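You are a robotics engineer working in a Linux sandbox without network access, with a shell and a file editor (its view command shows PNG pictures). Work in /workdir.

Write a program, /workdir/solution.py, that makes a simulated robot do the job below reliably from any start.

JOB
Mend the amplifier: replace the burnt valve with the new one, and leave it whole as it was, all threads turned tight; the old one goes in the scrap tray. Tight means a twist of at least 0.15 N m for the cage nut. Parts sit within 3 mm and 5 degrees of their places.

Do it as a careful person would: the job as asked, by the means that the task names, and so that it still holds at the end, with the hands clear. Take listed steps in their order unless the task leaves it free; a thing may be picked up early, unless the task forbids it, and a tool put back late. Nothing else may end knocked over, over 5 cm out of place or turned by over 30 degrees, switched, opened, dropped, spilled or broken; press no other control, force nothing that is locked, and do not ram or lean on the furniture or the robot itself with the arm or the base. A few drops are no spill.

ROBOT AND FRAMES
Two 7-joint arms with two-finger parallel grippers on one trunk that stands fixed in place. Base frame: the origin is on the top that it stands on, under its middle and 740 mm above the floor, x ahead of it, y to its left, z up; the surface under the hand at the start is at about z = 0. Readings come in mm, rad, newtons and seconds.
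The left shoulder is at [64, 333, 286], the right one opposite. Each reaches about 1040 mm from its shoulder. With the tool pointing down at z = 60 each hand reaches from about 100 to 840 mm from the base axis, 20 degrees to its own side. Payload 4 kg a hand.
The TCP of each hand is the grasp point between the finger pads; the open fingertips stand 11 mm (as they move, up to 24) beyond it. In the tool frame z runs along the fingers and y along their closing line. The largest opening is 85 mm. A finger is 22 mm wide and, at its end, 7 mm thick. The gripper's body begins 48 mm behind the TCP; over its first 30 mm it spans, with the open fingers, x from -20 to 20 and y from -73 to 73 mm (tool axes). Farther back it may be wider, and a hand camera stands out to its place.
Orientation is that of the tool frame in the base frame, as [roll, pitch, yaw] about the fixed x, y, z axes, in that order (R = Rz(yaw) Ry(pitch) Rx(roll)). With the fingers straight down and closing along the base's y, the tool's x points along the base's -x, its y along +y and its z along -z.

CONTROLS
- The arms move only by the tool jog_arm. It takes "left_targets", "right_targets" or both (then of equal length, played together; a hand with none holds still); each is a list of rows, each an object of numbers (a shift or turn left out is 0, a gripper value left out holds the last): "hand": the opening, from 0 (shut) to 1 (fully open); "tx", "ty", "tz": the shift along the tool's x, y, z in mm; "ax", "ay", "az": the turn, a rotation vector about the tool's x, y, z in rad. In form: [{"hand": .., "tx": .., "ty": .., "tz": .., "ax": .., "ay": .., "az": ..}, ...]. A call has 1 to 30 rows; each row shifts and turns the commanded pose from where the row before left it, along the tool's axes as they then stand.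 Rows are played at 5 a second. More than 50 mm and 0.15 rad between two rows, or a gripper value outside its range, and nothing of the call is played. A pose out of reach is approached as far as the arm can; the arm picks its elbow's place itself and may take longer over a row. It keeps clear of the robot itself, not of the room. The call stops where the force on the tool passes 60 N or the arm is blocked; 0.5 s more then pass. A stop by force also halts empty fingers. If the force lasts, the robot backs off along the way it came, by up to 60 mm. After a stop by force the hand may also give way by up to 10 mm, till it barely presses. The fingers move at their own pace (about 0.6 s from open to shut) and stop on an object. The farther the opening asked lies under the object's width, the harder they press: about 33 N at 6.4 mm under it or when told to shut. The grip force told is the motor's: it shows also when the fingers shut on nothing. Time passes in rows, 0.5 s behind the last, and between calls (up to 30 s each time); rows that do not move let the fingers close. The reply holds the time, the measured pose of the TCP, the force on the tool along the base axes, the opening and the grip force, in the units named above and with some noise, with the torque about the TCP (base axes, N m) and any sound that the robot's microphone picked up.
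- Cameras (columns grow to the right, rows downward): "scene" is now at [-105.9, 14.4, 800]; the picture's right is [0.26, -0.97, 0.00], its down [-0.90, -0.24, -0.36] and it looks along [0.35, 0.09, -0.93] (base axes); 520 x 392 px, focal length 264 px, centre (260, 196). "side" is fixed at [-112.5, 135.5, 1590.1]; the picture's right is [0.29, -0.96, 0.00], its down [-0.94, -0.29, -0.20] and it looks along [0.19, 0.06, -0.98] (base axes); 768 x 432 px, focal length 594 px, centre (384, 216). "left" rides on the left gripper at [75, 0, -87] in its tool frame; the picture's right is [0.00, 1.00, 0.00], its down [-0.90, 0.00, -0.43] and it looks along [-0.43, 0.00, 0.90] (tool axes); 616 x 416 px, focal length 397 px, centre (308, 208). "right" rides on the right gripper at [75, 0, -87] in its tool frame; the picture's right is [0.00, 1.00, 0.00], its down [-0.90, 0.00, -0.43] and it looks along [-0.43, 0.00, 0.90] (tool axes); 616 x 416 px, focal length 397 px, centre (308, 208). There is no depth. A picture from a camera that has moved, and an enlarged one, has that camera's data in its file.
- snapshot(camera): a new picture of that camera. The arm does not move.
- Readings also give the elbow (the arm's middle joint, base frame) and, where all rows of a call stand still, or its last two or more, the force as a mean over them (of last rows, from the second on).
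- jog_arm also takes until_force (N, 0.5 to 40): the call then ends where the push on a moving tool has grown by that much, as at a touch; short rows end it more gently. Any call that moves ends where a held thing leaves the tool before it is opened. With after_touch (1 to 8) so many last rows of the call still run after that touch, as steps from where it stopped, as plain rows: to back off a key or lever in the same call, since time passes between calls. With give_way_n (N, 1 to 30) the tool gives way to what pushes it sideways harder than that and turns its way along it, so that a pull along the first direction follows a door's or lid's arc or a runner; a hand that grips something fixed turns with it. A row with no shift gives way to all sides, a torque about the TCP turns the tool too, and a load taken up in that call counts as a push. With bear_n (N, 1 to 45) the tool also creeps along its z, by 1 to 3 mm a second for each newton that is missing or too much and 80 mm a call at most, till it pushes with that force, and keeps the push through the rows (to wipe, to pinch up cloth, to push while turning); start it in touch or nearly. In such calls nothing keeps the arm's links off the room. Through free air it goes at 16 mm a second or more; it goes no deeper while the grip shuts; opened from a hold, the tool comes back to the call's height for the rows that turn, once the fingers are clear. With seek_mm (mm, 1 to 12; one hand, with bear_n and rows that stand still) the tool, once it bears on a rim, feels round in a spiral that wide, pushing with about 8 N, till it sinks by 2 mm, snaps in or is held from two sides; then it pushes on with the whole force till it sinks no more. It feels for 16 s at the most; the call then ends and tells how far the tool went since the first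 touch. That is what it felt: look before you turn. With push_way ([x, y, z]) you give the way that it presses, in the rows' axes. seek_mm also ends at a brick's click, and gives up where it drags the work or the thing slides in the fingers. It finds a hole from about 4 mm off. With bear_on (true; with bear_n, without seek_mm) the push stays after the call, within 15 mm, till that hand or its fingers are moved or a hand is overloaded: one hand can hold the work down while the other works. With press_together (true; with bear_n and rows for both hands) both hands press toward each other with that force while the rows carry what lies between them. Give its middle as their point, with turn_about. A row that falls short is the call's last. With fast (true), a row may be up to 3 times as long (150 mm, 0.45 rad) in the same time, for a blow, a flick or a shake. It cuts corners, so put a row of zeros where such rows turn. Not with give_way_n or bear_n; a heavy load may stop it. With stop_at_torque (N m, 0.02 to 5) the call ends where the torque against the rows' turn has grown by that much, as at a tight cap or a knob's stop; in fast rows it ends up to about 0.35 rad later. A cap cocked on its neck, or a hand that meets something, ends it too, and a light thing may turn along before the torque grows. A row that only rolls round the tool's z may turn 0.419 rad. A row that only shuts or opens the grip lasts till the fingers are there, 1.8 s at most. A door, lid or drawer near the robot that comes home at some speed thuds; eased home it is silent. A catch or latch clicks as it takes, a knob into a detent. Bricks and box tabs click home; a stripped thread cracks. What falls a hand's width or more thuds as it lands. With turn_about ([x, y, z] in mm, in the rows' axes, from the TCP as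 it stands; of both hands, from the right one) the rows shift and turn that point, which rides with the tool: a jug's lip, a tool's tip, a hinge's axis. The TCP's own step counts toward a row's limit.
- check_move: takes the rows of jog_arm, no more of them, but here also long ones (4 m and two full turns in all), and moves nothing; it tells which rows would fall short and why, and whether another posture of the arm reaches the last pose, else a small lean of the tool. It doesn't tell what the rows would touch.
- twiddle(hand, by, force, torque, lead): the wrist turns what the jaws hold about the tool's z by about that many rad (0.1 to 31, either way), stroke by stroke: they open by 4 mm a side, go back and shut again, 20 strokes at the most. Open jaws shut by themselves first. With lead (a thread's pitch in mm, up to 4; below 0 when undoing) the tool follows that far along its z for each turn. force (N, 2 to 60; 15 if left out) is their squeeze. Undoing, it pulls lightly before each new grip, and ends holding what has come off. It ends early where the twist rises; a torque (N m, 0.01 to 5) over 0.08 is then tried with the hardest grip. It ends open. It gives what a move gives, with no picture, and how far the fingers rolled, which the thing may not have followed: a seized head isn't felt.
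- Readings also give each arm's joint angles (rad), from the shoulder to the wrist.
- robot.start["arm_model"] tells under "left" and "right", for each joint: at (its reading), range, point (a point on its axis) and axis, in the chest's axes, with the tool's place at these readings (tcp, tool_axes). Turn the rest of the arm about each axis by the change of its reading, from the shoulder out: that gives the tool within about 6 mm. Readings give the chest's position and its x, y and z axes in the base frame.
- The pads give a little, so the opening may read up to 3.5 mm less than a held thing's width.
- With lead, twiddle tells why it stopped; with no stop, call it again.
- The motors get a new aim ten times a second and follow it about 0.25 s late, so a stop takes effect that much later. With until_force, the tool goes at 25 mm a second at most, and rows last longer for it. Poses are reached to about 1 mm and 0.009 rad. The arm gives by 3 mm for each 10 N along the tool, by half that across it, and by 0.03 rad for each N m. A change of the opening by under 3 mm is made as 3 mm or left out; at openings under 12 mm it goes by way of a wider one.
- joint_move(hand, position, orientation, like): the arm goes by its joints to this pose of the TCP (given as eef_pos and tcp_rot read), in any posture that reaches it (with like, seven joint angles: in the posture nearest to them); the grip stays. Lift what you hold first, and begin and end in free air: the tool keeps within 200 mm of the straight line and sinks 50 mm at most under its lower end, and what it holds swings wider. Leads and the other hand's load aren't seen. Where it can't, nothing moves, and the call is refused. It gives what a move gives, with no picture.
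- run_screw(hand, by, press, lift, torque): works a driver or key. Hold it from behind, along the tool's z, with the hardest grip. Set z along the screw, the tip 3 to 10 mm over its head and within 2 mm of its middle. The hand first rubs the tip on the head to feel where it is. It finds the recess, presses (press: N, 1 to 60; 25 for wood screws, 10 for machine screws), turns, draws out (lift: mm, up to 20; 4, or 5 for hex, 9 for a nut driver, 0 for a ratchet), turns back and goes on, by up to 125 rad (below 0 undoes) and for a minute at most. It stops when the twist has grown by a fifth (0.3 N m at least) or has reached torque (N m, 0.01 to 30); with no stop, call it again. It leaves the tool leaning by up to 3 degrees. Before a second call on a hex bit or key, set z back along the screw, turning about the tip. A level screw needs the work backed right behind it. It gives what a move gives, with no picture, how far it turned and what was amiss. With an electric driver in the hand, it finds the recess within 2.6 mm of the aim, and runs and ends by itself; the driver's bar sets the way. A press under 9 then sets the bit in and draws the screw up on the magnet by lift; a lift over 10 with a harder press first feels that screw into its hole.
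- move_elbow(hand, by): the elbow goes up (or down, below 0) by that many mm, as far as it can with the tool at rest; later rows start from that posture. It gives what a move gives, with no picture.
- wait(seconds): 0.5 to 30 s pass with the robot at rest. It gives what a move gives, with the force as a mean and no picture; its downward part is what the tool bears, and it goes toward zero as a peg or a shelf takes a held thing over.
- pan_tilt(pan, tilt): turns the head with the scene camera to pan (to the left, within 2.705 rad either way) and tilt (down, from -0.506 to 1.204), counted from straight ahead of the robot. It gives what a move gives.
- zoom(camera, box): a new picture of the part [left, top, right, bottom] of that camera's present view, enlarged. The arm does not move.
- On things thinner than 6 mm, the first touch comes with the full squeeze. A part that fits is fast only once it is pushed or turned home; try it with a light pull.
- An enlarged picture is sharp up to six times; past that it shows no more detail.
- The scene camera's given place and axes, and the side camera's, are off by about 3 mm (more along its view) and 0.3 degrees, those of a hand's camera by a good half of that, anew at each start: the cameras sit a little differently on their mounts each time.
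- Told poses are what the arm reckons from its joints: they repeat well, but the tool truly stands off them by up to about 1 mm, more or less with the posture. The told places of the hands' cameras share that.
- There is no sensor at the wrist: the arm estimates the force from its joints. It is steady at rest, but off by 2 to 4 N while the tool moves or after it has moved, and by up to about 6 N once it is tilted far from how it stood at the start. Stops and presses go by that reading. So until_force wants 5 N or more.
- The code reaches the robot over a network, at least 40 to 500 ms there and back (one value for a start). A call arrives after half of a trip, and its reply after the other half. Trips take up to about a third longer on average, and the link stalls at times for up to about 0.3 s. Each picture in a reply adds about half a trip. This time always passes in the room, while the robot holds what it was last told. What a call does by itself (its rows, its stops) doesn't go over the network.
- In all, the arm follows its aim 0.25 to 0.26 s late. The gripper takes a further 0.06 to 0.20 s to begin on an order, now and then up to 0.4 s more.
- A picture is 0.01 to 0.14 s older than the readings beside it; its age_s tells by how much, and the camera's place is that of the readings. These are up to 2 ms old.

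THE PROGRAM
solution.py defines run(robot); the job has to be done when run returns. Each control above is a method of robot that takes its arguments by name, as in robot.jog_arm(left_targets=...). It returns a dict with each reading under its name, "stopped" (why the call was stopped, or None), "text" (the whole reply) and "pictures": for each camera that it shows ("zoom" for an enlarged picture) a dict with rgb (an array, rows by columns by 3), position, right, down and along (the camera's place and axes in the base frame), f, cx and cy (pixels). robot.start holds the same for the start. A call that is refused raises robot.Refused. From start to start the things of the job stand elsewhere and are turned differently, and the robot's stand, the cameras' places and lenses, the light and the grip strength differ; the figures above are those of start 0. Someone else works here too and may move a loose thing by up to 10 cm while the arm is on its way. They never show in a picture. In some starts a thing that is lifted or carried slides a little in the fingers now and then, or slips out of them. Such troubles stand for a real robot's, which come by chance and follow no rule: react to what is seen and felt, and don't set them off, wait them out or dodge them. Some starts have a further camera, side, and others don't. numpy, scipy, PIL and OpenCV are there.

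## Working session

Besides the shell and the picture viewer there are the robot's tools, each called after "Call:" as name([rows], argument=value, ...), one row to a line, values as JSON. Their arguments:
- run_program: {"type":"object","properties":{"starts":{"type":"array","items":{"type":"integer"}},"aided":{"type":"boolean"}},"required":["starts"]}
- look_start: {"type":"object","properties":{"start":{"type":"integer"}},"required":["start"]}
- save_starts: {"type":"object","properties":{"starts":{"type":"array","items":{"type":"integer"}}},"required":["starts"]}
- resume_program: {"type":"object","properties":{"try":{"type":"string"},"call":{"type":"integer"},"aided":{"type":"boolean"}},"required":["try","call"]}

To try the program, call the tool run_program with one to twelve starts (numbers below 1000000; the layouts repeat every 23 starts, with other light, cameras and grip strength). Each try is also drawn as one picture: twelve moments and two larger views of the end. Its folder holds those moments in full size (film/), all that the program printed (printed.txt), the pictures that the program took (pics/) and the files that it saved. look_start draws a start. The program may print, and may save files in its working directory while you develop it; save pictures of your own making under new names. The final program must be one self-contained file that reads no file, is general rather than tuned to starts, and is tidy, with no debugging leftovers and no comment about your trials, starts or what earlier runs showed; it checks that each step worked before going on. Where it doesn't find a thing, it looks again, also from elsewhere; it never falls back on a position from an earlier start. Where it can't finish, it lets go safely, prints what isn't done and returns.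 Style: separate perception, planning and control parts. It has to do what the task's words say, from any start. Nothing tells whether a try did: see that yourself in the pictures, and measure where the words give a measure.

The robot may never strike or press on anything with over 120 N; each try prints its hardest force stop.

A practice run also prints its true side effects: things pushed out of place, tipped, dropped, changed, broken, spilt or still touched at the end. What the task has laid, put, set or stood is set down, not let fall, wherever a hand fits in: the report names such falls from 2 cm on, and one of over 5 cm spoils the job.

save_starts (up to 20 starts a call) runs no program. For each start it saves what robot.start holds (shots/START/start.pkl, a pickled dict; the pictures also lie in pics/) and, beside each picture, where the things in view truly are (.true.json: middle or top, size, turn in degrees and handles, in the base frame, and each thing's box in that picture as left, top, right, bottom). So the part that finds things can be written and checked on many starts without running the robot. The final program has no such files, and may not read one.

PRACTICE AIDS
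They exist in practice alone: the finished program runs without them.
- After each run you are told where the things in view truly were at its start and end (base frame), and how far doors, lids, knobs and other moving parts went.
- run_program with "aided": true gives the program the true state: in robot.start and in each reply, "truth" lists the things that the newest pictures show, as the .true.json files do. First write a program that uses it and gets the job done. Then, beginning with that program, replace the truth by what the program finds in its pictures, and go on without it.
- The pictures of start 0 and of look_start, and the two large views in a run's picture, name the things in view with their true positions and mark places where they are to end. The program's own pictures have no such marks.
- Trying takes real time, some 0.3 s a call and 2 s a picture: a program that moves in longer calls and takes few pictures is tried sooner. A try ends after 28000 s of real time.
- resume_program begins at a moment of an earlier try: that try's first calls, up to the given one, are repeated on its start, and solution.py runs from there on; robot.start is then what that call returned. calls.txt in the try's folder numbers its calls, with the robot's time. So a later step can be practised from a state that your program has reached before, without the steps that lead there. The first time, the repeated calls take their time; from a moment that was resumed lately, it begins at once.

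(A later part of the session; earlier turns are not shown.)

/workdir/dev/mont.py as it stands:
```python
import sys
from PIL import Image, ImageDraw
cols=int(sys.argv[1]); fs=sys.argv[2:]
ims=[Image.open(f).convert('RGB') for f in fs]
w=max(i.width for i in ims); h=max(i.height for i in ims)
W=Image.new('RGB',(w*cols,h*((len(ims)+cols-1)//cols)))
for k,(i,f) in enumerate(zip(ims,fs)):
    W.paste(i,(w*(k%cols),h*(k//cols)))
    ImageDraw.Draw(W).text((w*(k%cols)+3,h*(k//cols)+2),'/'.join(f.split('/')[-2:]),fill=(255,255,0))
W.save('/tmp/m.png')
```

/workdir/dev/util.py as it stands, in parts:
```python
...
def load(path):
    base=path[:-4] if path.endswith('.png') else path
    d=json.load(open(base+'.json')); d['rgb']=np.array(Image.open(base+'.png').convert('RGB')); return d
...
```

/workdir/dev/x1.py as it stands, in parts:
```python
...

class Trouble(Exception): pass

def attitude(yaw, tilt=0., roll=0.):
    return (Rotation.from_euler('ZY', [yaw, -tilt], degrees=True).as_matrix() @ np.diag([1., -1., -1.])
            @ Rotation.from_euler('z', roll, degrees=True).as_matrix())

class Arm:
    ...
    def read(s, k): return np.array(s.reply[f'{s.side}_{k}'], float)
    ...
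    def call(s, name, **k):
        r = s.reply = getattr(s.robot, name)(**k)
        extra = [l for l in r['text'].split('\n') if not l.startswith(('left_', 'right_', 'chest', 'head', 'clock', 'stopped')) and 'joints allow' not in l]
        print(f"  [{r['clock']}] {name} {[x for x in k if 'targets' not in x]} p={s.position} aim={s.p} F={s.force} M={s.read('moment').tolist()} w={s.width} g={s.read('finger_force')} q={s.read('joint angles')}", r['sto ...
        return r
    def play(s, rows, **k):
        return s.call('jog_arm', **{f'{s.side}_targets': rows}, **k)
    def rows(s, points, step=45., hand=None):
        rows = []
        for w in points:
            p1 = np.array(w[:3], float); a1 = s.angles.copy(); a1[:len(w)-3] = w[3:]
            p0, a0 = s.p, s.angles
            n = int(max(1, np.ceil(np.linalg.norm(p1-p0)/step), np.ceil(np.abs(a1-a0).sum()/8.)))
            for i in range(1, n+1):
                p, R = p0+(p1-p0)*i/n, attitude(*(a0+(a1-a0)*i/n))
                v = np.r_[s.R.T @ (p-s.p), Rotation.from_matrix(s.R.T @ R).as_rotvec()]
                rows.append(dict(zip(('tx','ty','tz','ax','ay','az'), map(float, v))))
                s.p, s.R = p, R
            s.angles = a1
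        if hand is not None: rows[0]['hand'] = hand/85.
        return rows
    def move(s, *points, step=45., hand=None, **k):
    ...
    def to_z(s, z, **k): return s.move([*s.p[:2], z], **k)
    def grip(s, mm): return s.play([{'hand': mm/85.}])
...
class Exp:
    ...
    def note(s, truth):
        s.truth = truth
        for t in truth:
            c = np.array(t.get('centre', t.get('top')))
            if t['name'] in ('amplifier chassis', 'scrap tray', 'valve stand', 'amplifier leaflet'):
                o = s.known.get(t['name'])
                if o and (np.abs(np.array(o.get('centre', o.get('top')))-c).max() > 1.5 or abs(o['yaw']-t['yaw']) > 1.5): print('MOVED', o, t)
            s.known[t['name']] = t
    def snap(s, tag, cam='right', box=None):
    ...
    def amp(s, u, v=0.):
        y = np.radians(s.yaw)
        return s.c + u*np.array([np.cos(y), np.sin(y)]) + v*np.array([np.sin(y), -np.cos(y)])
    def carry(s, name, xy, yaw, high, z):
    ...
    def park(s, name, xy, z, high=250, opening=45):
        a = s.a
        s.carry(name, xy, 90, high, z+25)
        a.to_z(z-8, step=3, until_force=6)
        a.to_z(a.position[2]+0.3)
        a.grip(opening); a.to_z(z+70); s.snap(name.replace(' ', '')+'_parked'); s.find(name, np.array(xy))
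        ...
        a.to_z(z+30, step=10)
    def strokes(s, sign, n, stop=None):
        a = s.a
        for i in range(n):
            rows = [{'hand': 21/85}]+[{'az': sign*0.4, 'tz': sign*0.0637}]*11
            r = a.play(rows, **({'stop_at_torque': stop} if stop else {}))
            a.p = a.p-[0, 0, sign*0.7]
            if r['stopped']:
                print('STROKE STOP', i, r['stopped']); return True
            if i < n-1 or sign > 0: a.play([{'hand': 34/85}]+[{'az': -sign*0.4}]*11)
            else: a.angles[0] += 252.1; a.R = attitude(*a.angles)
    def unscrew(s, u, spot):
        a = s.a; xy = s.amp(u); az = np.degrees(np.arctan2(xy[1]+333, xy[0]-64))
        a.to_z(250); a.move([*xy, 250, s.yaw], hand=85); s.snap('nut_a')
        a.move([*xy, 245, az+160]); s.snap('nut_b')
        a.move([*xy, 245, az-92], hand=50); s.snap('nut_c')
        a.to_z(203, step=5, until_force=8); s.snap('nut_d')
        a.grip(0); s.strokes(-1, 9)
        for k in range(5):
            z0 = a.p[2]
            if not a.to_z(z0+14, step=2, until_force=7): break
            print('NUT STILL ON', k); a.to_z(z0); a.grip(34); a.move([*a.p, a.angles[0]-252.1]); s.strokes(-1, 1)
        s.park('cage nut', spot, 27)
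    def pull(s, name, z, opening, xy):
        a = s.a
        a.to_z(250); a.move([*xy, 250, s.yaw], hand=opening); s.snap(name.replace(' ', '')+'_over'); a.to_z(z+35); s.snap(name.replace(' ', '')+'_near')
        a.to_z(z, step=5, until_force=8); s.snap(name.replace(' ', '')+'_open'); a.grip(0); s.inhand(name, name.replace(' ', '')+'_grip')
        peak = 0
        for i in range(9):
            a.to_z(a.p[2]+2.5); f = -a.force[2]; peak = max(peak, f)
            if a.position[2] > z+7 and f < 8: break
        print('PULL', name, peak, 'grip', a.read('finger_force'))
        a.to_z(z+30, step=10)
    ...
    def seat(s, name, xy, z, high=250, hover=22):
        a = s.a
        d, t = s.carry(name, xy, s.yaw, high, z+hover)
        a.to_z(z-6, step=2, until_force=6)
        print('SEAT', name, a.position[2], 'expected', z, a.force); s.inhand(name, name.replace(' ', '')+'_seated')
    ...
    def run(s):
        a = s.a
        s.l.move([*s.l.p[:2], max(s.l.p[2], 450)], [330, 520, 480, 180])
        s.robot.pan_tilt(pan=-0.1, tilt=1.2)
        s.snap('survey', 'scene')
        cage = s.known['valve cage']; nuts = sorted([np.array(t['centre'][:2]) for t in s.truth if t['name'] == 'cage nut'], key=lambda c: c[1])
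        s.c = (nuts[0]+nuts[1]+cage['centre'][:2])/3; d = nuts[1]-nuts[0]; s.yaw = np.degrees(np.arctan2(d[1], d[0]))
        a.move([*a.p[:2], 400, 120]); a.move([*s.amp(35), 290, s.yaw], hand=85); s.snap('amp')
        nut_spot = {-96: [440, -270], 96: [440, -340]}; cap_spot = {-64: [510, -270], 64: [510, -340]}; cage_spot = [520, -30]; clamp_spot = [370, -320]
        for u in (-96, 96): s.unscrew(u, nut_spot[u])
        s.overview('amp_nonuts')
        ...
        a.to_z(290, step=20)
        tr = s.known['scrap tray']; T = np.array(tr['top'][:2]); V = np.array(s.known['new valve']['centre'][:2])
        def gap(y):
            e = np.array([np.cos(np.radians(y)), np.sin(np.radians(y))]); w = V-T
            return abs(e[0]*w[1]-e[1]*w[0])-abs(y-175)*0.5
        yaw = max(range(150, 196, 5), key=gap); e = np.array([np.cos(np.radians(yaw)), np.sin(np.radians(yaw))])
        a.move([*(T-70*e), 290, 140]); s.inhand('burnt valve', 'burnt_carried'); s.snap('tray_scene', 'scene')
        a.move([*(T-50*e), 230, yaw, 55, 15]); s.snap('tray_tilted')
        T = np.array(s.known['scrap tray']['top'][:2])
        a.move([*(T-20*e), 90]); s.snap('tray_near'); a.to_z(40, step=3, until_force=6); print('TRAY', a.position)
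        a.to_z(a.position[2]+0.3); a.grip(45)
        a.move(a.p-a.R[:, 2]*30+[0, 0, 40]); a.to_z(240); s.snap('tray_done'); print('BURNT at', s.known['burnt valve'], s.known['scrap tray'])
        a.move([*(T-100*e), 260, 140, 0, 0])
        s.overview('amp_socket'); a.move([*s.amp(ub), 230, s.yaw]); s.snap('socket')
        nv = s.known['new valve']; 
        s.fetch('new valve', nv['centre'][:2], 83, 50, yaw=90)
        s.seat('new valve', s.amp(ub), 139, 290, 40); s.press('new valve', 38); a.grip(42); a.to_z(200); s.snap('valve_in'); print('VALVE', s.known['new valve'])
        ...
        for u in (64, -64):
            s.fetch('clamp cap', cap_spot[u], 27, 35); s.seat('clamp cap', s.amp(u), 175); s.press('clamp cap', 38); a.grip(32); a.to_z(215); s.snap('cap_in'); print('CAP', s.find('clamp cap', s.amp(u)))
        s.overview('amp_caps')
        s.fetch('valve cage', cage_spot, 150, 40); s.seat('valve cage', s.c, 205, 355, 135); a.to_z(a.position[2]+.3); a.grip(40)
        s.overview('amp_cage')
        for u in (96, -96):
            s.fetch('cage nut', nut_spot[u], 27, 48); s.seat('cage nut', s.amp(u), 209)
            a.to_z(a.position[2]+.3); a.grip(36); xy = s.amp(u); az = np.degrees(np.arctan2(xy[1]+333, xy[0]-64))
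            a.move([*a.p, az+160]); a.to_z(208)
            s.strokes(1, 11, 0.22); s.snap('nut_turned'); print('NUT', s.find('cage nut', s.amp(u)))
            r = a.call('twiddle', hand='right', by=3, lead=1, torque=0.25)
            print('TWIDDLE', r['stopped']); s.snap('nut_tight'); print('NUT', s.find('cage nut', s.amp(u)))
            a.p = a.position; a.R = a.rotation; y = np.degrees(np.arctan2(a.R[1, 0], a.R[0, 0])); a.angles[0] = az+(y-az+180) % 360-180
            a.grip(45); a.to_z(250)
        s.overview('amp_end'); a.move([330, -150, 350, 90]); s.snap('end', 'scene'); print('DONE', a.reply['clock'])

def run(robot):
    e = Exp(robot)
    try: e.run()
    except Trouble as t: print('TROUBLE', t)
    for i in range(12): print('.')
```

```bash
cd /workdir; python3 - <<'E'
s=open('dev/x1.py').read()
s=s.replace("class Trouble(Exception): pass","""import builtins
LOG = None
def print(*a):
    global LOG
    LOG = LOG or open('log.txt', 'w')
    builtins.print(*a, file=LOG, flush=True)
class Trouble(Exception): pass""")
s=s.replace("""                rows.append(dict(zip(('tx','ty','tz','ax','ay','az'), map(float, v))))
                s.p, s.R = p, R
""","""                v = np.r_[v[:3].round(1), v[3:].round(3)]
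                rows.append(dict(zip(('tx','ty','tz','ax','ay','az'), map(float, v))))
                s.p, s.R = s.p+s.R @ v[:3], s.R @ Rotation.from_rotvec(v[3:]).as_matrix()
""")
s=s.replace("np.ceil(np.abs(a1-a0).sum()/8.))","np.ceil(np.abs(a1-a0).sum()/(23. if pure else 8.)))")
s=s.replace("            p0, a0 = s.p, s.angles\n","            p0, a0 = s.p, s.angles; pure = np.linalg.norm(p1-p0) < 0.2 and not a1[1:].any() and not a0[1:].any()\n")
s=s.replace("                v = np.r_[v[:3].round(1), v[3:].round(3)]\n","                v = np.r_[v[:3].round(1), v[3:].round(3)]\n                if pure and abs(v[5]) > 0.14: v[:5] = 0\n")
s=s.replace("np.abs(np.array(o.get('centre', o.get('top')))-c).max()","np.abs(np.array(o.get('centre', o.get('top')))-c)[:2].max()")
i=s.index("    def strokes(s"); j=s.index("    def pull(s")
s=s[:i]+'''    def span(s, xy):
        d = np.array([64, 333])-xy
        hi = np.degrees(np.arctan2(d[1], d[0]))-42 if np.linalg.norm(d) < 210 else 175
        return hi-183.3, hi
    def strokes(s, sign, n, stop=None):
        a = s.a
        for i in range(n):
            rows = [{'hand': 21/85}]+[{'az': sign*0.4, 'tz': sign*0.1*(k % 8 < 5)} for k in range(8)]
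            r = a.play(rows, **({'stop_at_torque': stop} if stop else {}))
            a.p = a.p-[0, 0, sign*0.5]
            if r['stopped']:
                print('STROKE STOP', i, r['stopped']); return True
            if 'out of reach' in r['text']: raise Trouble('stroke reach')
            if i < n-1 or sign > 0: a.play([{'hand': 34/85}]+[{'az': -sign*0.4}]*8)
            else: a.angles[0] += 183.35; a.R = a.R @ Rotation.from_rotvec([0, 0, -3.2]).as_matrix()
    def unscrew(s, u, spot):
        a = s.a; xy = s.amp(u); lo, hi = s.span(xy)
        a.to_z(260); a.move([*xy, 260, min(s.yaw, hi)], hand=85); s.snap('nut_a')
        a.move([*xy, 245, hi]); s.snap('nut_b')
        a.move([*xy, 245, lo], hand=50); s.snap('nut_c')
        a.to_z(203, step=5, until_force=8); s.snap('nut_d')
        a.grip(0); s.strokes(-1, 13)
        for k in range(5):
            z0 = a.p[2]
            if not a.to_z(z0+14, step=2, until_force=7): break
            print('NUT STILL ON', k); a.to_z(z0); a.grip(34); a.move([*a.p, lo]); s.strokes(-1, 1)
        s.park('cage nut', spot, 27)
    def yaw_at(s, xy): return min(s.yaw, s.span(xy)[1])
'''+s[j:]
s=s.replace("a.move([*xy, 250, s.yaw], hand=opening); s.snap(name.replace(' ', '')+'_over')","a.move([*xy, 250, s.yaw_at(xy)], hand=opening); s.snap(name.replace(' ', '')+'_over')")
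s=s.replace("d, t = s.carry(name, xy, s.yaw, high, z+hover)","d, t = s.carry(name, xy, s.yaw_at(xy) if name in ('cage nut', 'clamp cap') else s.yaw, high, z+hover)")
s=s.replace("s.l.move([*s.l.p[:2], max(s.l.p[2], 450)], [330, 520, 480, 180])","s.l.to_z(max(s.l.p[2], 430)); s.l.call('joint_move',hand='left',position=[220,560,430],orientation=Rotation.from_matrix(attitude(220)).as_euler('xyz').tolist(),like=[0.7,-0.43,1.06,1.56,0.38,1.79,2.84])")
s=s.replace("a.move([*a.p, az+160]); a.to_z(208)","a.move([*a.p, s.span(xy)[1]]); a.to_z(208)")
s=s.replace("s.strokes(1, 11, 0.22)","s.strokes(1, 16, 0.22)")
s=s.replace("a.angles[0] = az+(y-az+180) % 360-180","a.angles[0] = (y+130) % 360-130")
s=s.replace("    for i in range(12): print('.')\n","")
s=s.replace("except Trouble as t: print('TROUBLE', t)","except Trouble as t: print('TROUBLE', t); builtins.print('TROUBLE', t)")
s=s.replace("        s.park('cage nut', spot, 27)","        s.park('cage nut', spot, 27); a.to_z(250); a.call('move_elbow', hand='right', by=300)")
open('dev/x1.py','w').write(s)
E
cp dev/x1.py solution.py; python3 -c "import solution"
```

```text
(no output)
```

Call:
run_program(starts=[1,3,6,11], aided=true)

```text
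start 1: the program crashed; ended at 412 s after 208 calls; force stops 0; side effects: amp valve burnt is still touched; picture: runs/022_start1/film.png
truly, at the start (base frame, mm): amplifier chassis middle [240.0, 167.0, 94.0], turned -93.0 degrees; valve cage middle [197.0, 170.0, 128.0], turned -93.0 degrees; new valve middle [244.0, -89.0, 55.0], turned -171.0 degrees; cage nut middle [203.0, 266.0, 184.0], turned -93.0 degrees; cage nut middle [192.0, 74.0, 184.0], turned -93.0 degrees; burnt valve middle [196.0, 142.0, 102.0], turned -93.0 degrees; scrap tray top [56.0, -156.0, 2.0], turned -108.0 degrees; valve stand middle [249.0, -118.0, 11.0], turned -81.0 degrees
truly, at the end (base frame, mm): amplifier chassis middle [240.0, 168.0, 94.0], turned -93.0 degrees; valve clamp middle [370.0, -320.0, 11.0], turned -90.0 degrees; valve cage middle [520.0, -30.0, 73.0], turned -90.0 degrees; good valve middle [199.0, 198.0, 102.0], turned -93.0 degrees; new valve middle [244.0, -89.0, 55.0], turned -171.0 degrees; cage nut middle [441.0, -339.0, 8.0], turned 92.0 degrees; cage nut middle [440.0, -269.0, 8.0], turned 19.0 degrees; burnt valve middle [196.0, 141.0, 262.0], turned -93.0 degrees; scrap tray top [56.0, -156.0, 2.0], turned -108.0 degrees; valve stand middle [249.0, -118.0, 11.0], turned -81.0 degrees; scrap tray middle [56.0, -156.0, 18.0], turned -108.0 degrees
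Traceback (most recent call last):
  File "solution.py", line 250, in run
    try: e.run()
         ~~~~~^^
  File "solution.py", line 215, in run
    tr = s.known['scrap tray']; T = np.array(tr['top'][:2]); V = np.array(s.known['new valve']['centre'][:2])
                                             ~~^^^^^^^
KeyError: 'top'

start 3: the program crashed; ended at 455 s after 209 calls; force stops 0; side effects: amp valve burnt is still touched; picture: runs/022_start3/film.png
truly, at the start (base frame, mm): amplifier chassis middle [219.0, 158.0, 94.0], turned -91.0 degrees; valve cage middle [176.0, 158.0, 128.0], turned -91.0 degrees; good valve middle [176.0, 186.0, 102.0], turned -91.0 degrees; new valve middle [317.0, -95.0, 55.0], turned -150.0 degrees; cage nut middle [177.0, 254.0, 184.0], turned -91.0 degrees; cage nut middle [174.0, 62.0, 184.0], turned -91.0 degrees; burnt valve middle [175.0, 130.0, 102.0], turned -91.0 degrees; scrap tray top [154.0, -98.0, 2.0], turned -108.0 degrees
truly, at the end (base frame, mm): amplifier chassis middle [219.0, 157.0, 94.0], turned -91.0 degrees; valve clamp middle [370.0, -321.0, 11.0], turned -90.0 degrees; valve cage middle [520.0, -30.0, 73.0], turned -90.0 degrees; good valve middle [176.0, 186.0, 102.0], turned -91.0 degrees; new valve middle [317.0, -95.0, 55.0], turned -150.0 degrees; cage nut middle [440.0, -341.0, 8.0], turned 89.0 degrees; cage nut middle [439.0, -272.0, 8.0], turned 19.0 degrees; burnt valve middle [176.0, 130.0, 258.0], turned -91.0 degrees; scrap tray top [154.0, -98.0, 2.0], turned -108.0 degrees; scrap tray middle [154.0, -98.0, 18.0], turned -108.0 degrees; valve stand middle [332.0, -121.0, 11.0], turned -60.0 degrees; amplifier leaflet middle [481.0, 378.0, 133.0], turned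 -100.0 degrees
Traceback (most recent call last):
  File "solution.py", line 250, in run
    try: e.run()
         ~~~~~^^
  File "solution.py", line 215, in run
    tr = s.known['scrap tray']; T = np.array(tr['top'][:2]); V = np.array(s.known['new valve']['centre'][:2])
                                             ~~^^^^^^^
KeyError: 'top'

start 6: the program crashed; ended at 432 s after 207 calls; force stops 0; side effects: amp valve burnt is still touched; picture: runs/022_start6/film.png
truly, at the start (base frame, mm): amplifier chassis middle [236.0, 134.0, 94.0], turned -68.0 degrees; valve cage middle [196.0, 118.0, 128.0], turned -68.0 degrees; new valve middle [271.0, -79.0, 55.0], turned 152.0 degrees; cage nut middle [160.0, 207.0, 184.0], turned -68.0 degrees; cage nut middle [232.0, 29.0, 184.0], turned -68.0 degrees; scrap tray top [64.0, -166.0, 2.0], turned -59.0 degrees; amplifier leaflet middle [465.0, 556.0, 133.0], turned -77.0 degrees; valve stand middle [257.0, -105.0, 11.0], turned -118.0 degrees
truly, at the end (base frame, mm): amplifier chassis middle [236.0, 134.0, 94.0], turned -68.0 degrees; valve clamp middle [369.0, -320.0, 11.0], turned -90.0 degrees; valve cage middle [520.0, -31.0, 73.0], turned -90.0 degrees; good valve middle [185.0, 144.0, 102.0], turned -68.0 degrees; new valve middle [271.0, -79.0, 55.0], turned 152.0 degrees; cage nut middle [439.0, -340.0, 8.0], turned 126.0 degrees; cage nut middle [439.0, -272.0, 8.0], turned 19.0 degrees; burnt valve middle [206.0, 92.0, 262.0], turned -68.0 degrees; scrap tray top [64.0, -166.0, 2.0], turned -59.0 degrees; valve stand middle [257.0, -105.0, 11.0], turned -118.0 degrees; scrap tray middle [64.0, -166.0, 18.0], turned -59.0 degrees; amplifier leaflet middle [465.0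, 556.0, 133.0], turned -77.0 degrees
Traceback (most recent call last):
  File "solution.py", line 250, in run
    try: e.run()
         ~~~~~^^
  File "solution.py", line 215, in run
    tr = s.known['scrap tray']; T = np.array(tr['top'][:2]); V = np.array(s.known['new valve']['centre'][:2])
                                             ~~^^^^^^^
KeyError: 'top'

start 11: the program crashed; ended at 386 s after 210 calls; force stops 0; side effects: amp valve burnt is still touched; picture: runs/022_start11/film.png
truly, at the start (base frame, mm): amplifier chassis middle [189.0, 136.0, 94.0], turned -92.0 degrees; valve cage middle [146.0, 138.0, 128.0], turned -92.0 degrees; new valve middle [266.0, -85.0, 55.0], turned 161.0 degrees; cage nut middle [149.0, 234.0, 184.0], turned -92.0 degrees; cage nut middle [143.0, 42.0, 184.0], turned -92.0 degrees; scrap tray top [66.0, -156.0, 2.0], turned -108.0 degrees; valve stand middle [256.0, -113.0, 11.0], turned -109.0 degrees
truly, at the end (base frame, mm): amplifier chassis middle [189.0, 136.0, 94.0], turned -92.0 degrees; valve clamp middle [371.0, -320.0, 11.0], turned -90.0 degrees; valve cage middle [520.0, -30.0, 73.0], turned -90.0 degrees; good valve middle [147.0, 166.0, 102.0], turned -92.0 degrees; new valve middle [266.0, -85.0, 55.0], turned 161.0 degrees; clamp cap middle [510.0, -269.0, 9.0], turned -90.0 degrees; cage nut middle [440.0, -339.0, 8.0], turned 91.0 degrees; cage nut middle [440.0, -270.0, 8.0], turned 19.0 degrees; burnt valve middle [145.0, 109.0, 262.0], turned -92.0 degrees; scrap tray top [66.0, -156.0, 2.0], turned -108.0 degrees; valve stand middle [256.0, -113.0, 11.0], turned -109.0 degrees; amplifier leaflet middle [408.0, 533.0, 133.0], turned -76.0 degrees; scrap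 tray middle [66.0, -156.0, 18.0], turned -108.0 degrees
Traceback (most recent call last):
  File "solution.py", line 250, in run
    try: e.run()
         ~~~~~^^
  File "solution.py", line 215, in run
    tr = s.known['scrap tray']; T = np.array(tr['top'][:2]); V = np.array(s.known['new valve']['centre'][:2])
                                             ~~^^^^^^^
KeyError: 'top'
```

```bash
cd /workdir; for d in runs/022_start*; do echo == $d; grep -v '^  \[' $d/log.txt | sed 's/INHAND //' | cut -c1-110 | awk '{printf "%s | ", $0} END {print ""}' | sed 's/  */ /g'; done; sed -i "s/tr = s.known\['scrap tray'\]; T = np.array(tr\['top'\]\[:2\])/tr = s.known['scrap tray']; T = np.array(tr.get('top', tr.get('centre'))[:2])/; s/T = np.array(s.known\['scrap tray'\]\['top'\]\[:2\])/tr = s.known['scrap tray']; T = np.array(tr.get('top', tr.get('centre'))[:2])/" dev/x1.py; cp dev/x1.py solution.py; grep -n "'top'" solution.py | cut -c1-150
```

```text
== runs/022_start1
cagenut_lifted [ 0.9 0.1 19.1] tilt 0 yaw 289 w 24.0 | cagenut_carried [ 0. -0.2 18.9] tilt 0 yaw 290 w 24.0 | cagenut_lifted [-0.1 0.3 20.5] tilt 0 yaw 2 w 24.0 | cagenut_carried [ 0.5 0.2 20.8] tilt 0 yaw 2 w 24.0 | cage_grip [-0.3 -0.7 77.2] tilt 0 yaw 180 w 8.8 | valvecage_lifted [ 0.3 0.1 77.9] tilt 0 yaw 180 w 8.8 | valvecage_carried [-0.2 -0.1 77.3] tilt 0 yaw 180 w 8.8 | clampcap_grip [-0.6 0.1 18.8] tilt 0 yaw 180 w 16.0 | PULL clamp cap 14.2 grip 33.0 | clampcap_lifted [-1.3 -0.5 19. ] tilt 0 yaw 180 w 16.0 | clampcap_carried [-1. 0. 18.3] tilt 0 yaw 180 w 16.0 | clampcap_grip [-0.6 -0.1 19. ] tilt 0 yaw 180 w 16.0 | PULL clamp cap 7.3 grip 33.5 | clampcap_lifted [-1.4 0.1 18.7] tilt 0 yaw 180 w 16.0 | clampcap_carried [-0.7 0.3 18.6] tilt 0 yaw 180 w 16.0 | clamp_grip [-0.2 0.1 20.1] tilt 0 yaw 180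 w 6.8 | valveclamp_lifted [-0.2 -0.1 20. ] tilt 0 yaw 180 w 6.8 | valveclamp_carried [-0.4 0.2 20. ] tilt 0 yaw 180 w 6.8 | BURNT -28.0 | burntvalve_grip [-1.2 -0. 28.2] tilt 0 yaw 180 w 28.8 | PULL burnt valve 11.6 grip 32.4 | 
== runs/022_start11
cagenut_lifted [-0.3 -0.1 19.8] tilt 0 yaw 289 w 24.1 | cagenut_carried [-0.2 0.3 19.1] tilt 0 yaw 289 w 24.1 | cagenut_lifted [ 0.3 0.4 20.5] tilt 0 yaw 1 w 24.1 | cagenut_carried [ 0.3 -0.2 19.9] tilt 0 yaw 1 w 24.1 | cage_grip [-0. 0.2 77.6] tilt 0 yaw 180 w 8.6 | valvecage_lifted [-0.5 0.5 78.1] tilt 0 yaw 180 w 8.6 | valvecage_carried [-0.4 0.2 77.6] tilt 0 yaw 180 w 8.6 | clampcap_grip [-0.1 -0.4 17.3] tilt 0 yaw 180 w 15.8 | PULL clamp cap 15.6 grip 35.6 | clampcap_lifted [-0.8 0.3 16.5] tilt 0 yaw 180 w 15.8 | clampcap_carried [-0.9 -0.2 17.1] tilt 0 yaw 180 w 15.8 | clampcap_grip [ 0.2 -0.2 18.9] tilt 0 yaw 187 w 16.9 | PULL clamp cap 15.3 grip 36.5 | clampcap_lifted [ 0.2 -0.3 18.2] tilt 0 yaw 186 w 16.6 | clampcap_carried [ 0.2 -0. 18.1] tilt 1 yaw 186 w 16.6 | clamp_grip [-0.2 0.5 19.3] tilt 0 yaw 180 w 6.8 | valveclamp_lifted [-0.3 -0.1 18.9] tilt 0 yaw 180 w 6.8 | valveclamp_carried [ 0.1 0.1 24.5] tilt 1 yaw 180 w 6.8 | BURNT -28.0 | burntvalve_grip [ 0.2 -0.1 28.5] tilt 0 yaw 180 w 28.8 | PULL burnt valve 13.6 grip 35.7 | 
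== runs/022_start3
cagenut_lifted [-2. -0.9 19.9] tilt 0 yaw 289 w 24.1 | cagenut_carried [-2. -0.1 20.1] tilt 0 yaw 289 w 24.1 | cagenut_lifted [-1. 0.3 20.5] tilt 0 yaw 359 w 23.4 | cagenut_carried [-1.3 0.2 20.4] tilt 0 yaw 359 w 23.4 | cage_grip [-0.3 0.9 76.5] tilt 0 yaw 180 w 8.8 | valvecage_lifted [ 0.1 0.3 76.6] tilt 0 yaw 180 w 8.8 | valvecage_carried [-0.4 0.1 80.3] tilt 0 yaw 180 w 8.8 | clampcap_grip [-0.1 0.5 17.7] tilt 0 yaw 180 w 16.1 | PULL clamp cap 13.9 grip 38.8 | clampcap_lifted [ 0.3 1. 17.7] tilt 0 yaw 180 w 16.1 | clampcap_carried [ 0.2 -0.4 17.6] tilt 0 yaw 180 w 16.1 | clampcap_grip [-0.5 1. 17.8] tilt 0 yaw 180 w 16.1 | PULL clamp cap 6.8 grip 38.7 | clampcap_lifted [ 0.2 1.2 17.6] tilt 0 yaw 180 w 16.1 | clampcap_carried [-0.1 -0.2 17.7] tilt 0 yaw 180 w 16.1 | clamp_grip [-0.4 0.4 19. ] tilt 0 yaw 180 w 6.6 | valveclamp_lifted [ 0.3 0.8 19.6] tilt 0 yaw 180 w 6.6 | valveclamp_carried [-0.5 -1.3 24.2] tilt 0 yaw 180 w 6.6 | BURNT -28.0 | burntvalve_grip [-0.4 1.4 29.1] tilt 1 yaw 180 w 29.0 | PULL burnt valve 12.4 grip 38.2 | 
== runs/022_start6
STOPPED stopped in row 2 (left hand): the arm was blocked (forearm on something outside); the commanded pose i | cagenut_lifted [-0.7 -0.3 20.2] tilt 0 yaw 289 w 23.9 | cagenut_carried [-1.9 -0.3 19.4] tilt 0 yaw 290 w 23.9 | cagenut_lifted [ 0.2 0.3 21. ] tilt 0 yaw 37 w 23.6 | cagenut_carried [ 0.1 -1. 20.6] tilt 0 yaw 36 w 23.6 | cage_grip [ 0.1 0.1 77.1] tilt 0 yaw 180 w 8.7 | valvecage_lifted [ 0. 1. 77.7] tilt 0 yaw 180 w 8.7 | valvecage_carried [ 0. -0.5 77.9] tilt 0 yaw 180 w 8.7 | clampcap_grip [-1.1 -0.2 17.4] tilt 0 yaw 180 w 16.0 | PULL clamp cap 14.4 grip 41.9 | clampcap_lifted [-0.4 -0.6 17.1] tilt 0 yaw 180 w 16.0 | clampcap_carried [-0.6 -1. 17.9] tilt 0 yaw 180 w 16.0 | clampcap_grip [-0.6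 0.5 18.8] tilt 0 yaw 209 w 16.7 | PULL clamp cap 17.0 grip 42.0 | clampcap_lifted [-0.7 0.3 18.1] tilt 0 yaw 210 w 16.3 | clampcap_carried [-0.5 -0.2 17.8] tilt 0 yaw 210 w 16.3 | clamp_grip [-0.4 0. 19.8] tilt 0 yaw 180 w 6.8 | valveclamp_lifted [ 0. -0.2 20.5] tilt 0 yaw 180 w 6.8 | valveclamp_carried [-0.4 -0.1 19.4] tilt 0 yaw 180 w 6.8 | BURNT -28.0 | burntvalve_grip [ 0.9 -0.4 29.3] tilt 0 yaw 180 w 28.9 | PULL burnt valve 11.9 grip 42.0 | 
74:            c = np.array(t.get('centre', t.get('top')))
77:                if o and (np.abs(np.array(o.get('centre', o.get('top')))-c)[:2].max() > 1.5 or abs(o['yaw']-t['yaw']) > 1.5): print('MOVED', o, t)
215:        tr = s.known['scrap tray']; T = np.array(tr.get('top', tr.get('centre'))[:2]); V = np.array(s.known['new valve']['centre'][:2])
222:        tr = s.known['scrap tray']; T = np.array(tr.get('top', tr.get('centre'))[:2])
```

```bash
cd /workdir; head -5 runs/022_start6/log.txt | cut -c1-420; python3 - <<'E'
import pickle,numpy as np
for s in range(23):
    st=pickle.load(open(f'shots/{s}/start.pkl','rb'))
    print(s,st['left_eef_pos'],st['left_tcp_rot'],st['left_elbow'],st['left_joint angles'],'|',st['right_eef_pos'],st['right_elbow'], list(st['pictures']))
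E
python3 dev/mont.py 2 runs/022_start6/film/00*.png runs/022_start6/film/01*.png shots/6/pics/000_left.png shots/6/pics/000_scene.png
```

```text
  [1.1] jog_arm [] p=[428.6 331.  396.1] aim=[431.7 331.  430. ] F=[-0.6 -0.3 -0.4] M=[-0.02, 0.03, -0.03] w=85.1 g=0.2 q=[-0.9  0.4 -1.4  1.4  0.4  1.7  2.7] stopped in row 2 (left hand): the arm was blocked (forearm on something outside); the commanded pose is now the measured one ['the left forearm leant on something, up to 25 N', 'stops so far: 1']
STOPPED stopped in row 2 (left hand): the arm was blocked (forearm on something outside); the commanded pose is now the measured one
  [8.2] joint_move ['hand', 'position', 'orientation', 'like'] p=[220.1 559.7 429.5] aim=[428.6 331.  396.1] F=[-0.3 -0.2  1.8] M=[-0.02, -0.08, -0.04] w=85.1 g=0.1 q=[ 0.7 -0.4  1.   1.6  0.4  1.8  2.8]  ['stops so far: 1']
  [12.5] jog_arm [] p=[365.1 -90.5 399.6] aim=[365.2 -90.2 400. ] F=[-0.9  0.5  0.7] M=[-0.14, -0.28, 0.04] w=85.1 g=0.0 q=[ 0.7  0.2  0.1  1.4 -0.   1.6  1.4]  ['stops so far: 1']
  [15.6] jog_arm [] p=[183.9 150.4 291.2] aim=[182.9 150.4 290. ] F=[-1.  -0.2  0.6] M=[0.13, -0.25, -0.02] w=85.1 g=0.0 q=[ 1.3  0.5 -0.1  1.3  0.   1.4  0.6]  ['stops so far: 1']
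0 [297.9, 229.8, 475.8] [-3.142, 0.0, -3.142] [34.2, 379.0, 703.0] [0.967, -0.138, 0.463, 1.429, 0.063, 1.834, 2.651] | [373.7, -42.6, 474.0] [157.2, -248.8, 686.8] ['scene', 'right', 'left', 'side']
1 [297.1, 231.0, 458.3] [-3.14, 0.002, 3.14] [56.0, 421.9, 696.8] [1.452, -0.23, 0.78, 1.506, 0.164, 1.794, 2.496] | [373.2, -47.3, 347.9] [154.8, -271.3, 691.1] ['scene', 'right', 'left', 'side']
2 [277.2, 254.6, 447.9] [-3.142, 0.0, 3.14] [15.0, 416.9, 695.2] [1.035, -0.243, 0.489, 1.587, 0.115, 1.768, 2.608] | [371.3, -60.9, 388.3] [137.0, -270.0, 695.0] ['scene', 'right', 'left', 'side']
3 [252.8, 278.5, 466.5] [-3.142, 0.0, 3.141] [-17.9, 412.9, 690.9] [0.763, -0.279, 0.312, 1.564, 0.089, 1.843, 2.704] | [375.6, -9.0, 457.6] [168.0, -229.2, 680.1] ['scene', 'right', 'left', 'side']
4 [342.7, 307.4, 397.4] [3.141, 0.002, -3.142] [89.1, 491.0, 674.0] [1.696, -0.412, 1.087, 1.665, 0.365, 1.669, 2.534] | [375.6, -22.5, 406.7] [154.1, -244.1, 686.9] ['scene', 'right', 'left', 'side']
5 [345.3, 304.1, 424.2] [3.14, 0.0, -3.141] [35.9, 350.0, 705.2] [0.517, -0.08, 0.387, 1.555, 0.031, 1.66, 3.012] | [375.7, -1.3, 386.9] [162.0, -232.0, 682.0] ['scene', 'right', 'left', 'side']
6 [431.7, 331.0, 378.8] [3.14, 0.002, -3.141] [145.9, 462.1, 676.1] [-0.929, 0.396, -1.368, 1.454, 0.389, 1.6, 2.731] | [365.2, -90.2, 411.7] [122.0, -289.1, 699.9] ['scene', 'right', 'left', 'side']
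7 [361.0, 106.1, 348.4] [3.141, 0.0, -3.142] [127.9, 313.0, 701.0] [0.319, 0.173, -0.384, 1.548, 0.065, 1.431, 2.435] | [305.6, -219.6, 464.5] [43.1, -377.9, 704.1] ['scene', 'right', 'left', 'side']
8 [337.8, 166.6, 438.5] [3.138, 0.002, 3.138] [73.2, 331.9, 706.1] [0.309, 0.033, -0.232, 1.407, 0.01, 1.703, 2.606] | [354.0, -126.9, 445.6] [101.9, -308.0, 704.0] ['scene', 'right', 'left', 'side']
9 [292.0, 237.7, 456.8] [-3.142, 0.0, 3.141] [55.8, 432.0, 693.9] [1.457, -0.255, 0.768, 1.524, 0.18, 1.799, 2.475] | [370.0, -66.5, 441.1] [139.9, -273.0, 694.9] ['scene', 'right', 'left', 'side']
10 [317.1, 201.9, 391.2] [3.142, 0.0, 3.14] [40.9, 351.9, 706.2] [0.677, -0.072, 0.201, 1.658, 0.014, 1.555, 2.665] | [363.7, -96.4, 389.5] [130.8, -308.2, 699.9] ['scene', 'right', 'left', 'side']
11 [282.5, 249.2, 455.8] [3.141, 0.001, -3.14] [24.0, 415.9, 696.0] [1.105, -0.23, 0.539, 1.548, 0.12, 1.789, 2.59] | [374.6, -34.4, 348.3] [151.9, -255.1, 689.1] ['scene', 'right', 'left', 'side']
12 [439.1, 136.5, 348.1] [-3.141, 0.0, -3.141] [193.0, 329.9, 685.0] [0.052, 0.328, -0.6, 1.389, 0.185, 1.478, 2.498] | [419.3, -189.3, 369.8] [172.1, -383.9, 688.0] ['scene', 'right', 'left', 'side']
13 [327.0, 185.5, 431.0] [-3.139, 0.0, 3.138] [54.1, 338.9, 706.0] [0.508, -0.023, 0.016, 1.485, 0.0, 1.679, 2.653] | [356.5, -117.1, 438.9] [109.0, -305.0, 703.0] ['scene', 'right', 'left', 'side']
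14 [296.7, 231.2, 474.8] [3.14, 0.0, 3.141] [56.9, 414.9, 698.0] [1.454, -0.215, 0.787, 1.445, 0.159, 1.847, 2.506] | [376.4, -6.8, 410.5] [160.9, -232.9, 683.0] ['scene', 'right', 'left', 'side']
15 [363.4, 96.4, 435.7] [3.141, 0.0, -3.141] [121.0, 292.1, 699.8] [0.63, 0.173, -0.028, 1.255, 0.003, 1.714, 2.484] | [352.0, -131.7, 431.8] [98.1, -313.8, 704.9] ['scene', 'right', 'left', 'side']
16 [412.3, 205.2, 369.8] [-3.141, 0.003, 3.141] [142.1, 367.1, 697.0] [-0.34, 0.227, -0.862, 1.482, 0.173, 1.508, 2.621] | [361.5, -105.9, 382.7] [126.9, -317.0, 700.8] ['scene', 'right', 'left', 'side']
17 [302.6, 223.5, 463.3] [-3.142, 0.002, 3.138] [30.8, 367.0, 704.1] [0.77, -0.115, 0.302, 1.461, 0.037, 1.789, 2.683] | [360.8, -107.5, 379.8] [127.0, -317.8, 701.0] ['scene', 'right', 'left', 'side']
18 [430.7, 331.9, 371.4] [-3.142, 0.002, 3.141] [175.9, 514.0, 646.0] [2.084, -0.559, 1.44, 1.534, 0.559, 1.669, 2.536] | [358.7, -112.8, 423.4] [109.1, -301.9, 703.1] ['scene', 'right', 'left', 'side']
19 [325.8, 188.7, 425.4] [3.141, -0.002, 3.142] [52.0, 340.1, 706.0] [0.48, -0.028, -0.003, 1.508, -0.002, 1.663, 2.658] | [349.2, -138.2, 428.8] [92.0, -315.0, 705.1] ['scene', 'right', 'left', 'side']
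20 [304.7, 220.2, 409.8] [-3.14, 0.002, 3.14] [93.1, 451.0, 687.0] [1.773, -0.316, 0.962, 1.655, 0.258, 1.667, 2.334] | [374.1, -43.1, 446.0] [150.0, -254.1, 690.1] ['scene', 'right', 'left', 'side']
21 [315.3, 205.3, 431.7] [3.141, 0.0, -3.142] [38.8, 351.1, 706.0] [0.593, -0.072, 0.129, 1.529, 0.009, 1.686, 2.679] | [453.6, -74.7, 347.9] [211.9, -274.9, 673.8] ['scene', 'right', 'left', 'side']
22 [335.4, 170.2, 382.2] [3.142, 0.0, 3.14] [66.9, 333.0, 706.8] [0.44, 0.012, -0.082, 1.606, 0.0, 1.524, 2.62] | [454.0, -76.3, 373.6] [213.0, -279.0, 674.0] ['scene', 'right', 'left', 'side']
```

View /tmp/m.png

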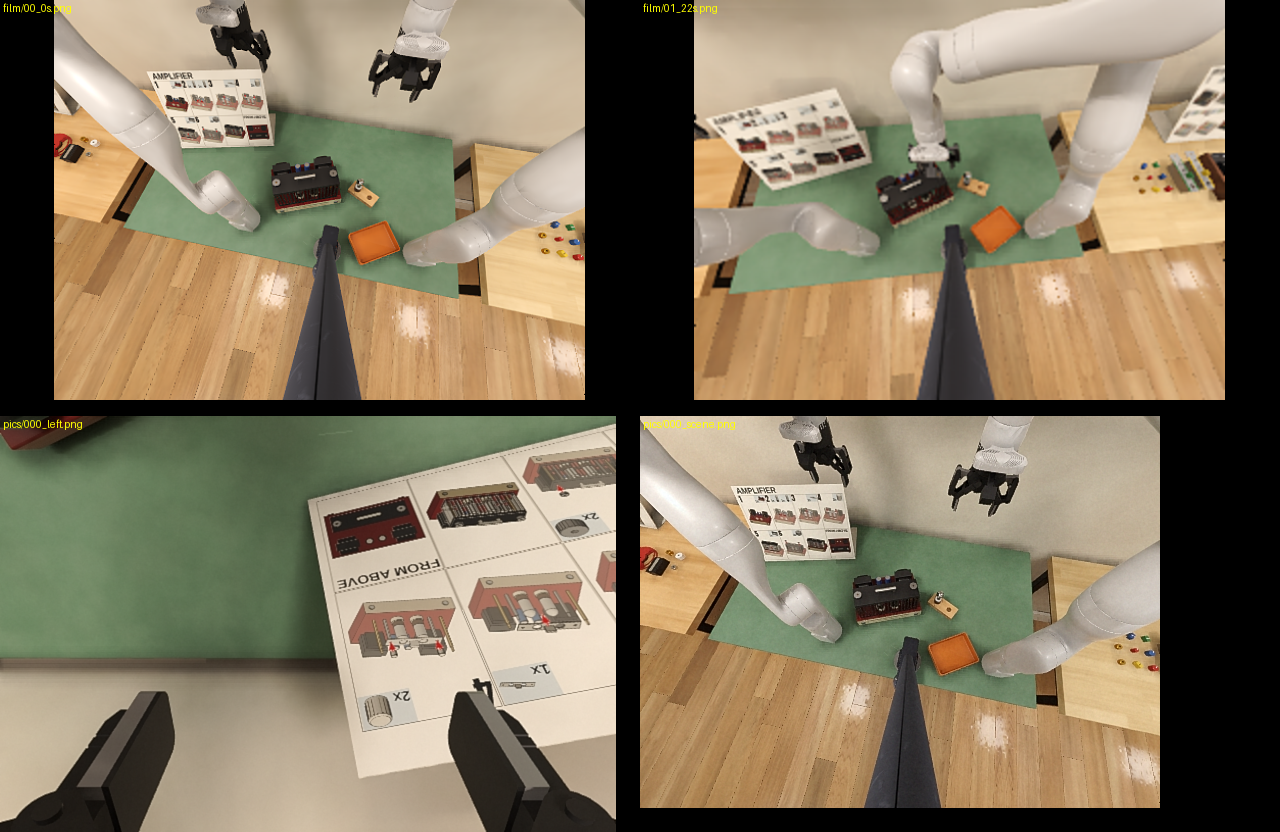

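```bash
cd /workdir; ls shots/*/pics/000_side.png | tr '\n' ' '; python3 dev/mont.py 2 shots/0/pics/000_side.png shots/6/pics/000_side.png shots/12/pics/000_side.png shots/18/pics/000_side.png shots/7/pics/000_side.png runs/013_start0/u0.png
```

```text
shots/0/pics/000_side.png shots/1/pics/000_side.png shots/10/pics/000_side.png shots/11/pics/000_side.png shots/12/pics/000_side.png shots/13/pics/000_side.png shots/14/pics/000_side.png shots/15/pics/000_side.png shots/16/pics/000_side.png shots/17/pics/000_side.png shots/18/pics/000_side.png shots/19/pics/000_side.png shots/2/pics/000_side.png shots/20/pics/000_side.png shots/21/pics/000_side.png shots/22/pics/000_side.png shots/3/pics/000_side.png shots/4/pics/000_side.png shots/5/pics/000_side.png shots/6/pics/000_side.png shots/7/pics/000_side.png shots/8/pics/000_side.png shots/9/pics/000_side.png 
```

View /tmp/m.png

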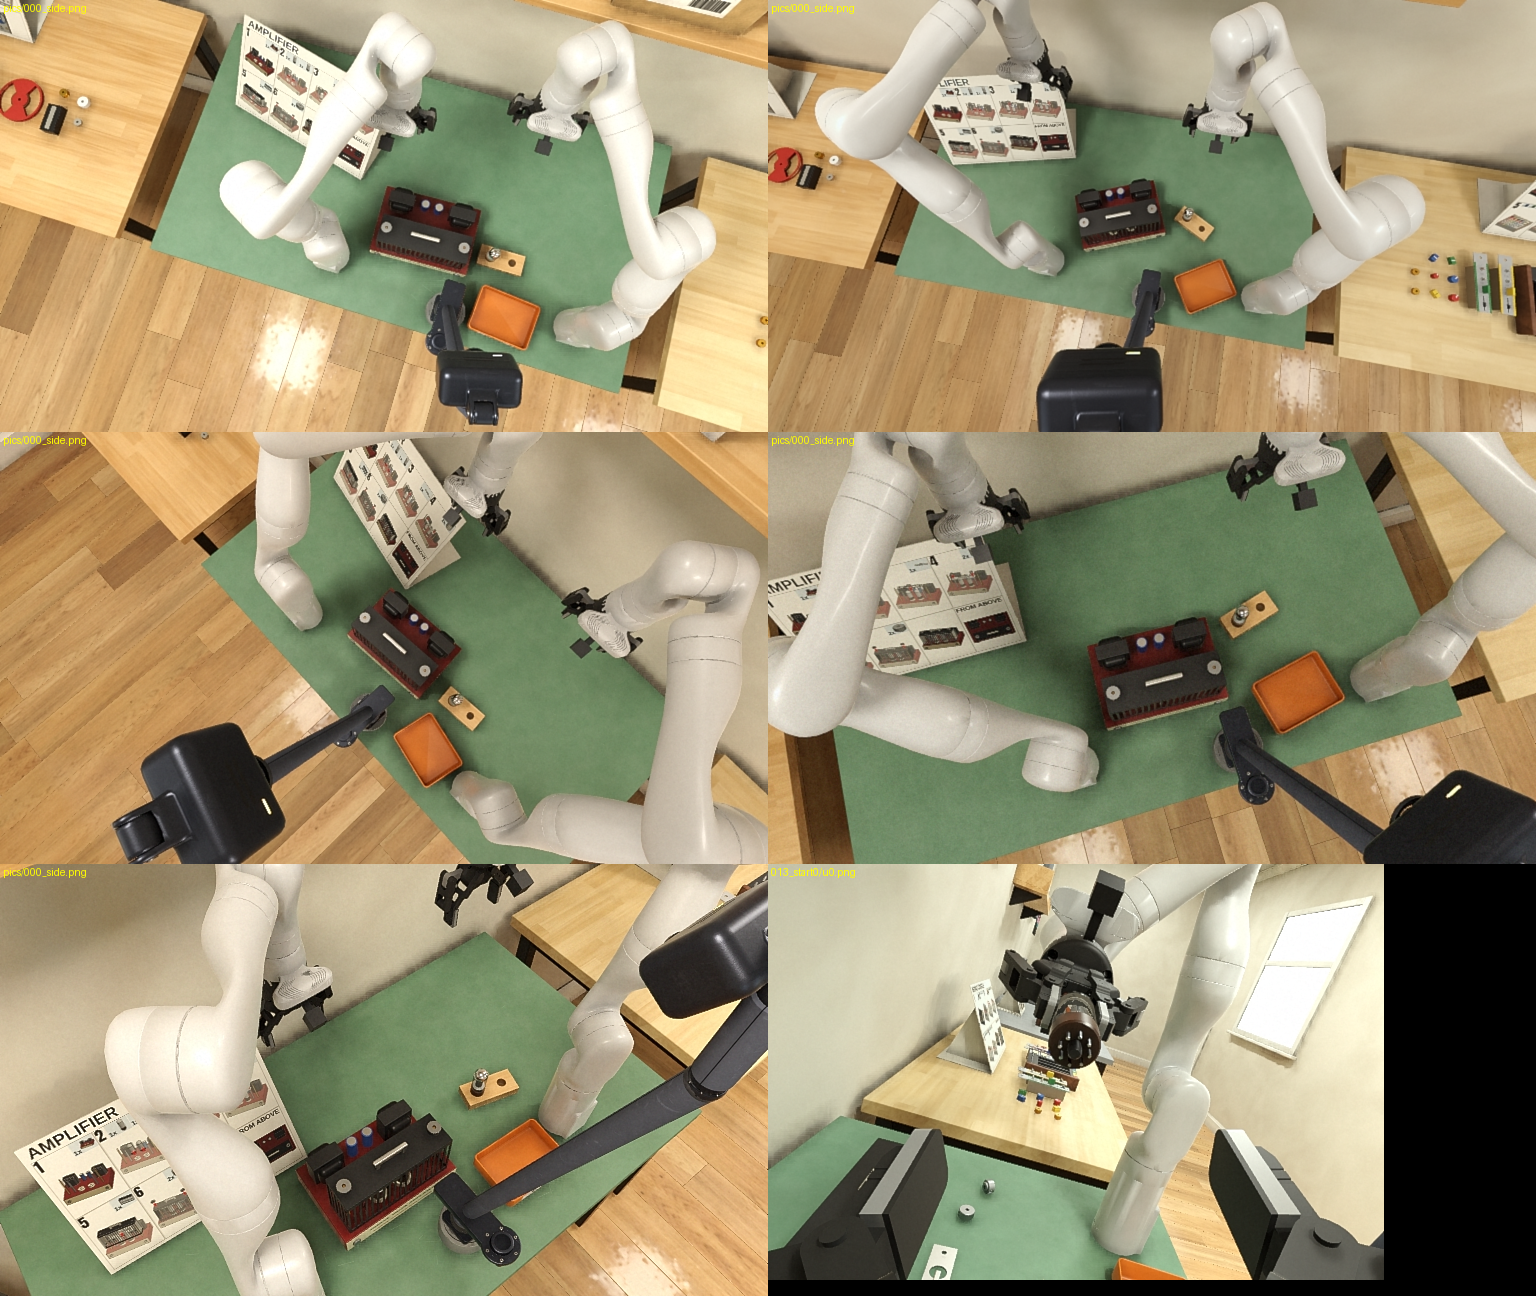

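```bash
cd /workdir; python3 - <<'E'
src=open('dev/x1.py').read()
head=src[:src.index('def run(robot):')]
open('solution.py','w').write(head+'''
def run(robot):
    e=Exp(robot); a=e.a
    e.l.call('joint_move',hand='left',position=[220,560,430],orientation=Rotation.from_matrix(attitude(220)).as_euler('xyz').tolist(),like=[0.7,-0.43,1.06,1.56,0.38,1.79,2.84])
    a.move([300,-250,300,90])
    robot.pan_tilt(pan=0.,tilt=0.1); e.snap('up','scene')
    a.move([300,-150,330,90]); a.move([400,100,420,90,100,0]); e.snap('side')
''')
E
```

```text
(no output)
```

Call:
run_program(starts=[6,7], aided=true)

```text
start 6: the program ran to its end; ended at 18 s after 7 calls; force stops 0; side effects: none; picture: runs/023_start6/film.png
truly, at the start (base frame, mm): amplifier chassis middle [236.0, 134.0, 94.0], turned -68.0 degrees; valve cage middle [196.0, 118.0, 128.0], turned -68.0 degrees; new valve middle [271.0, -79.0, 55.0], turned 152.0 degrees; cage nut middle [160.0, 207.0, 184.0], turned -68.0 degrees; cage nut middle [232.0, 29.0, 184.0], turned -68.0 degrees; scrap tray top [64.0, -166.0, 2.0], turned -59.0 degrees; amplifier leaflet middle [465.0, 556.0, 133.0], turned -77.0 degrees; valve stand middle [257.0, -105.0, 11.0], turned -118.0 degrees
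truly, at the end (base frame, mm): amplifier chassis middle [236.0, 134.0, 94.0], turned -68.0 degrees; valve cage middle [196.0, 118.0, 128.0], turned -68.0 degrees; new valve middle [271.0, -79.0, 55.0], turned 152.0 degrees; cage nut middle [160.0, 207.0, 184.0], turned -68.0 degrees; cage nut middle [232.0, 29.0, 184.0], turned -68.0 degrees; scrap tray top [64.0, -166.0, 2.0], turned -59.0 degrees; amplifier leaflet middle [465.0, 556.0, 133.0], turned -77.0 degrees

start 7: the program ran to its end; ended at 19 s after 7 calls; force stops 0; side effects: none; picture: runs/023_start7/film.png
truly, at the start (base frame, mm): amplifier chassis middle [181.0, 73.0, 94.0], turned -92.0 degrees; valve cage middle [138.0, 75.0, 128.0], turned -92.0 degrees; good valve middle [139.0, 103.0, 102.0], turned -92.0 degrees; new valve middle [208.0, -220.0, 55.0], turned 165.0 degrees; cage nut middle [141.0, 171.0, 184.0], turned -92.0 degrees; cage nut middle [135.0, -21.0, 184.0], turned -92.0 degrees; burnt valve middle [137.0, 47.0, 102.0], turned -92.0 degrees; scrap tray top [30.0, -180.0, 2.0], turned -93.0 degrees; amplifier leaflet middle [414.0, 362.0, 133.0], turned -93.0 degrees
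truly, at the end (base frame, mm): amplifier chassis middle [181.0, 73.0, 94.0], turned -92.0 degrees; valve cage middle [138.0, 75.0, 128.0], turned -92.0 degrees; good valve middle [139.0, 103.0, 102.0], turned -92.0 degrees; new valve middle [208.0, -220.0, 55.0], turned 165.0 degrees; cage nut middle [141.0, 171.0, 184.0], turned -92.0 degrees; cage nut middle [135.0, -21.0, 184.0], turned -92.0 degrees; burnt valve middle [137.0, 47.0, 102.0], turned -92.0 degrees; scrap tray top [30.0, -180.0, 2.0], turned -93.0 degrees; amplifier leaflet middle [414.0, 362.0, 133.0], turned -93.0 degrees
```

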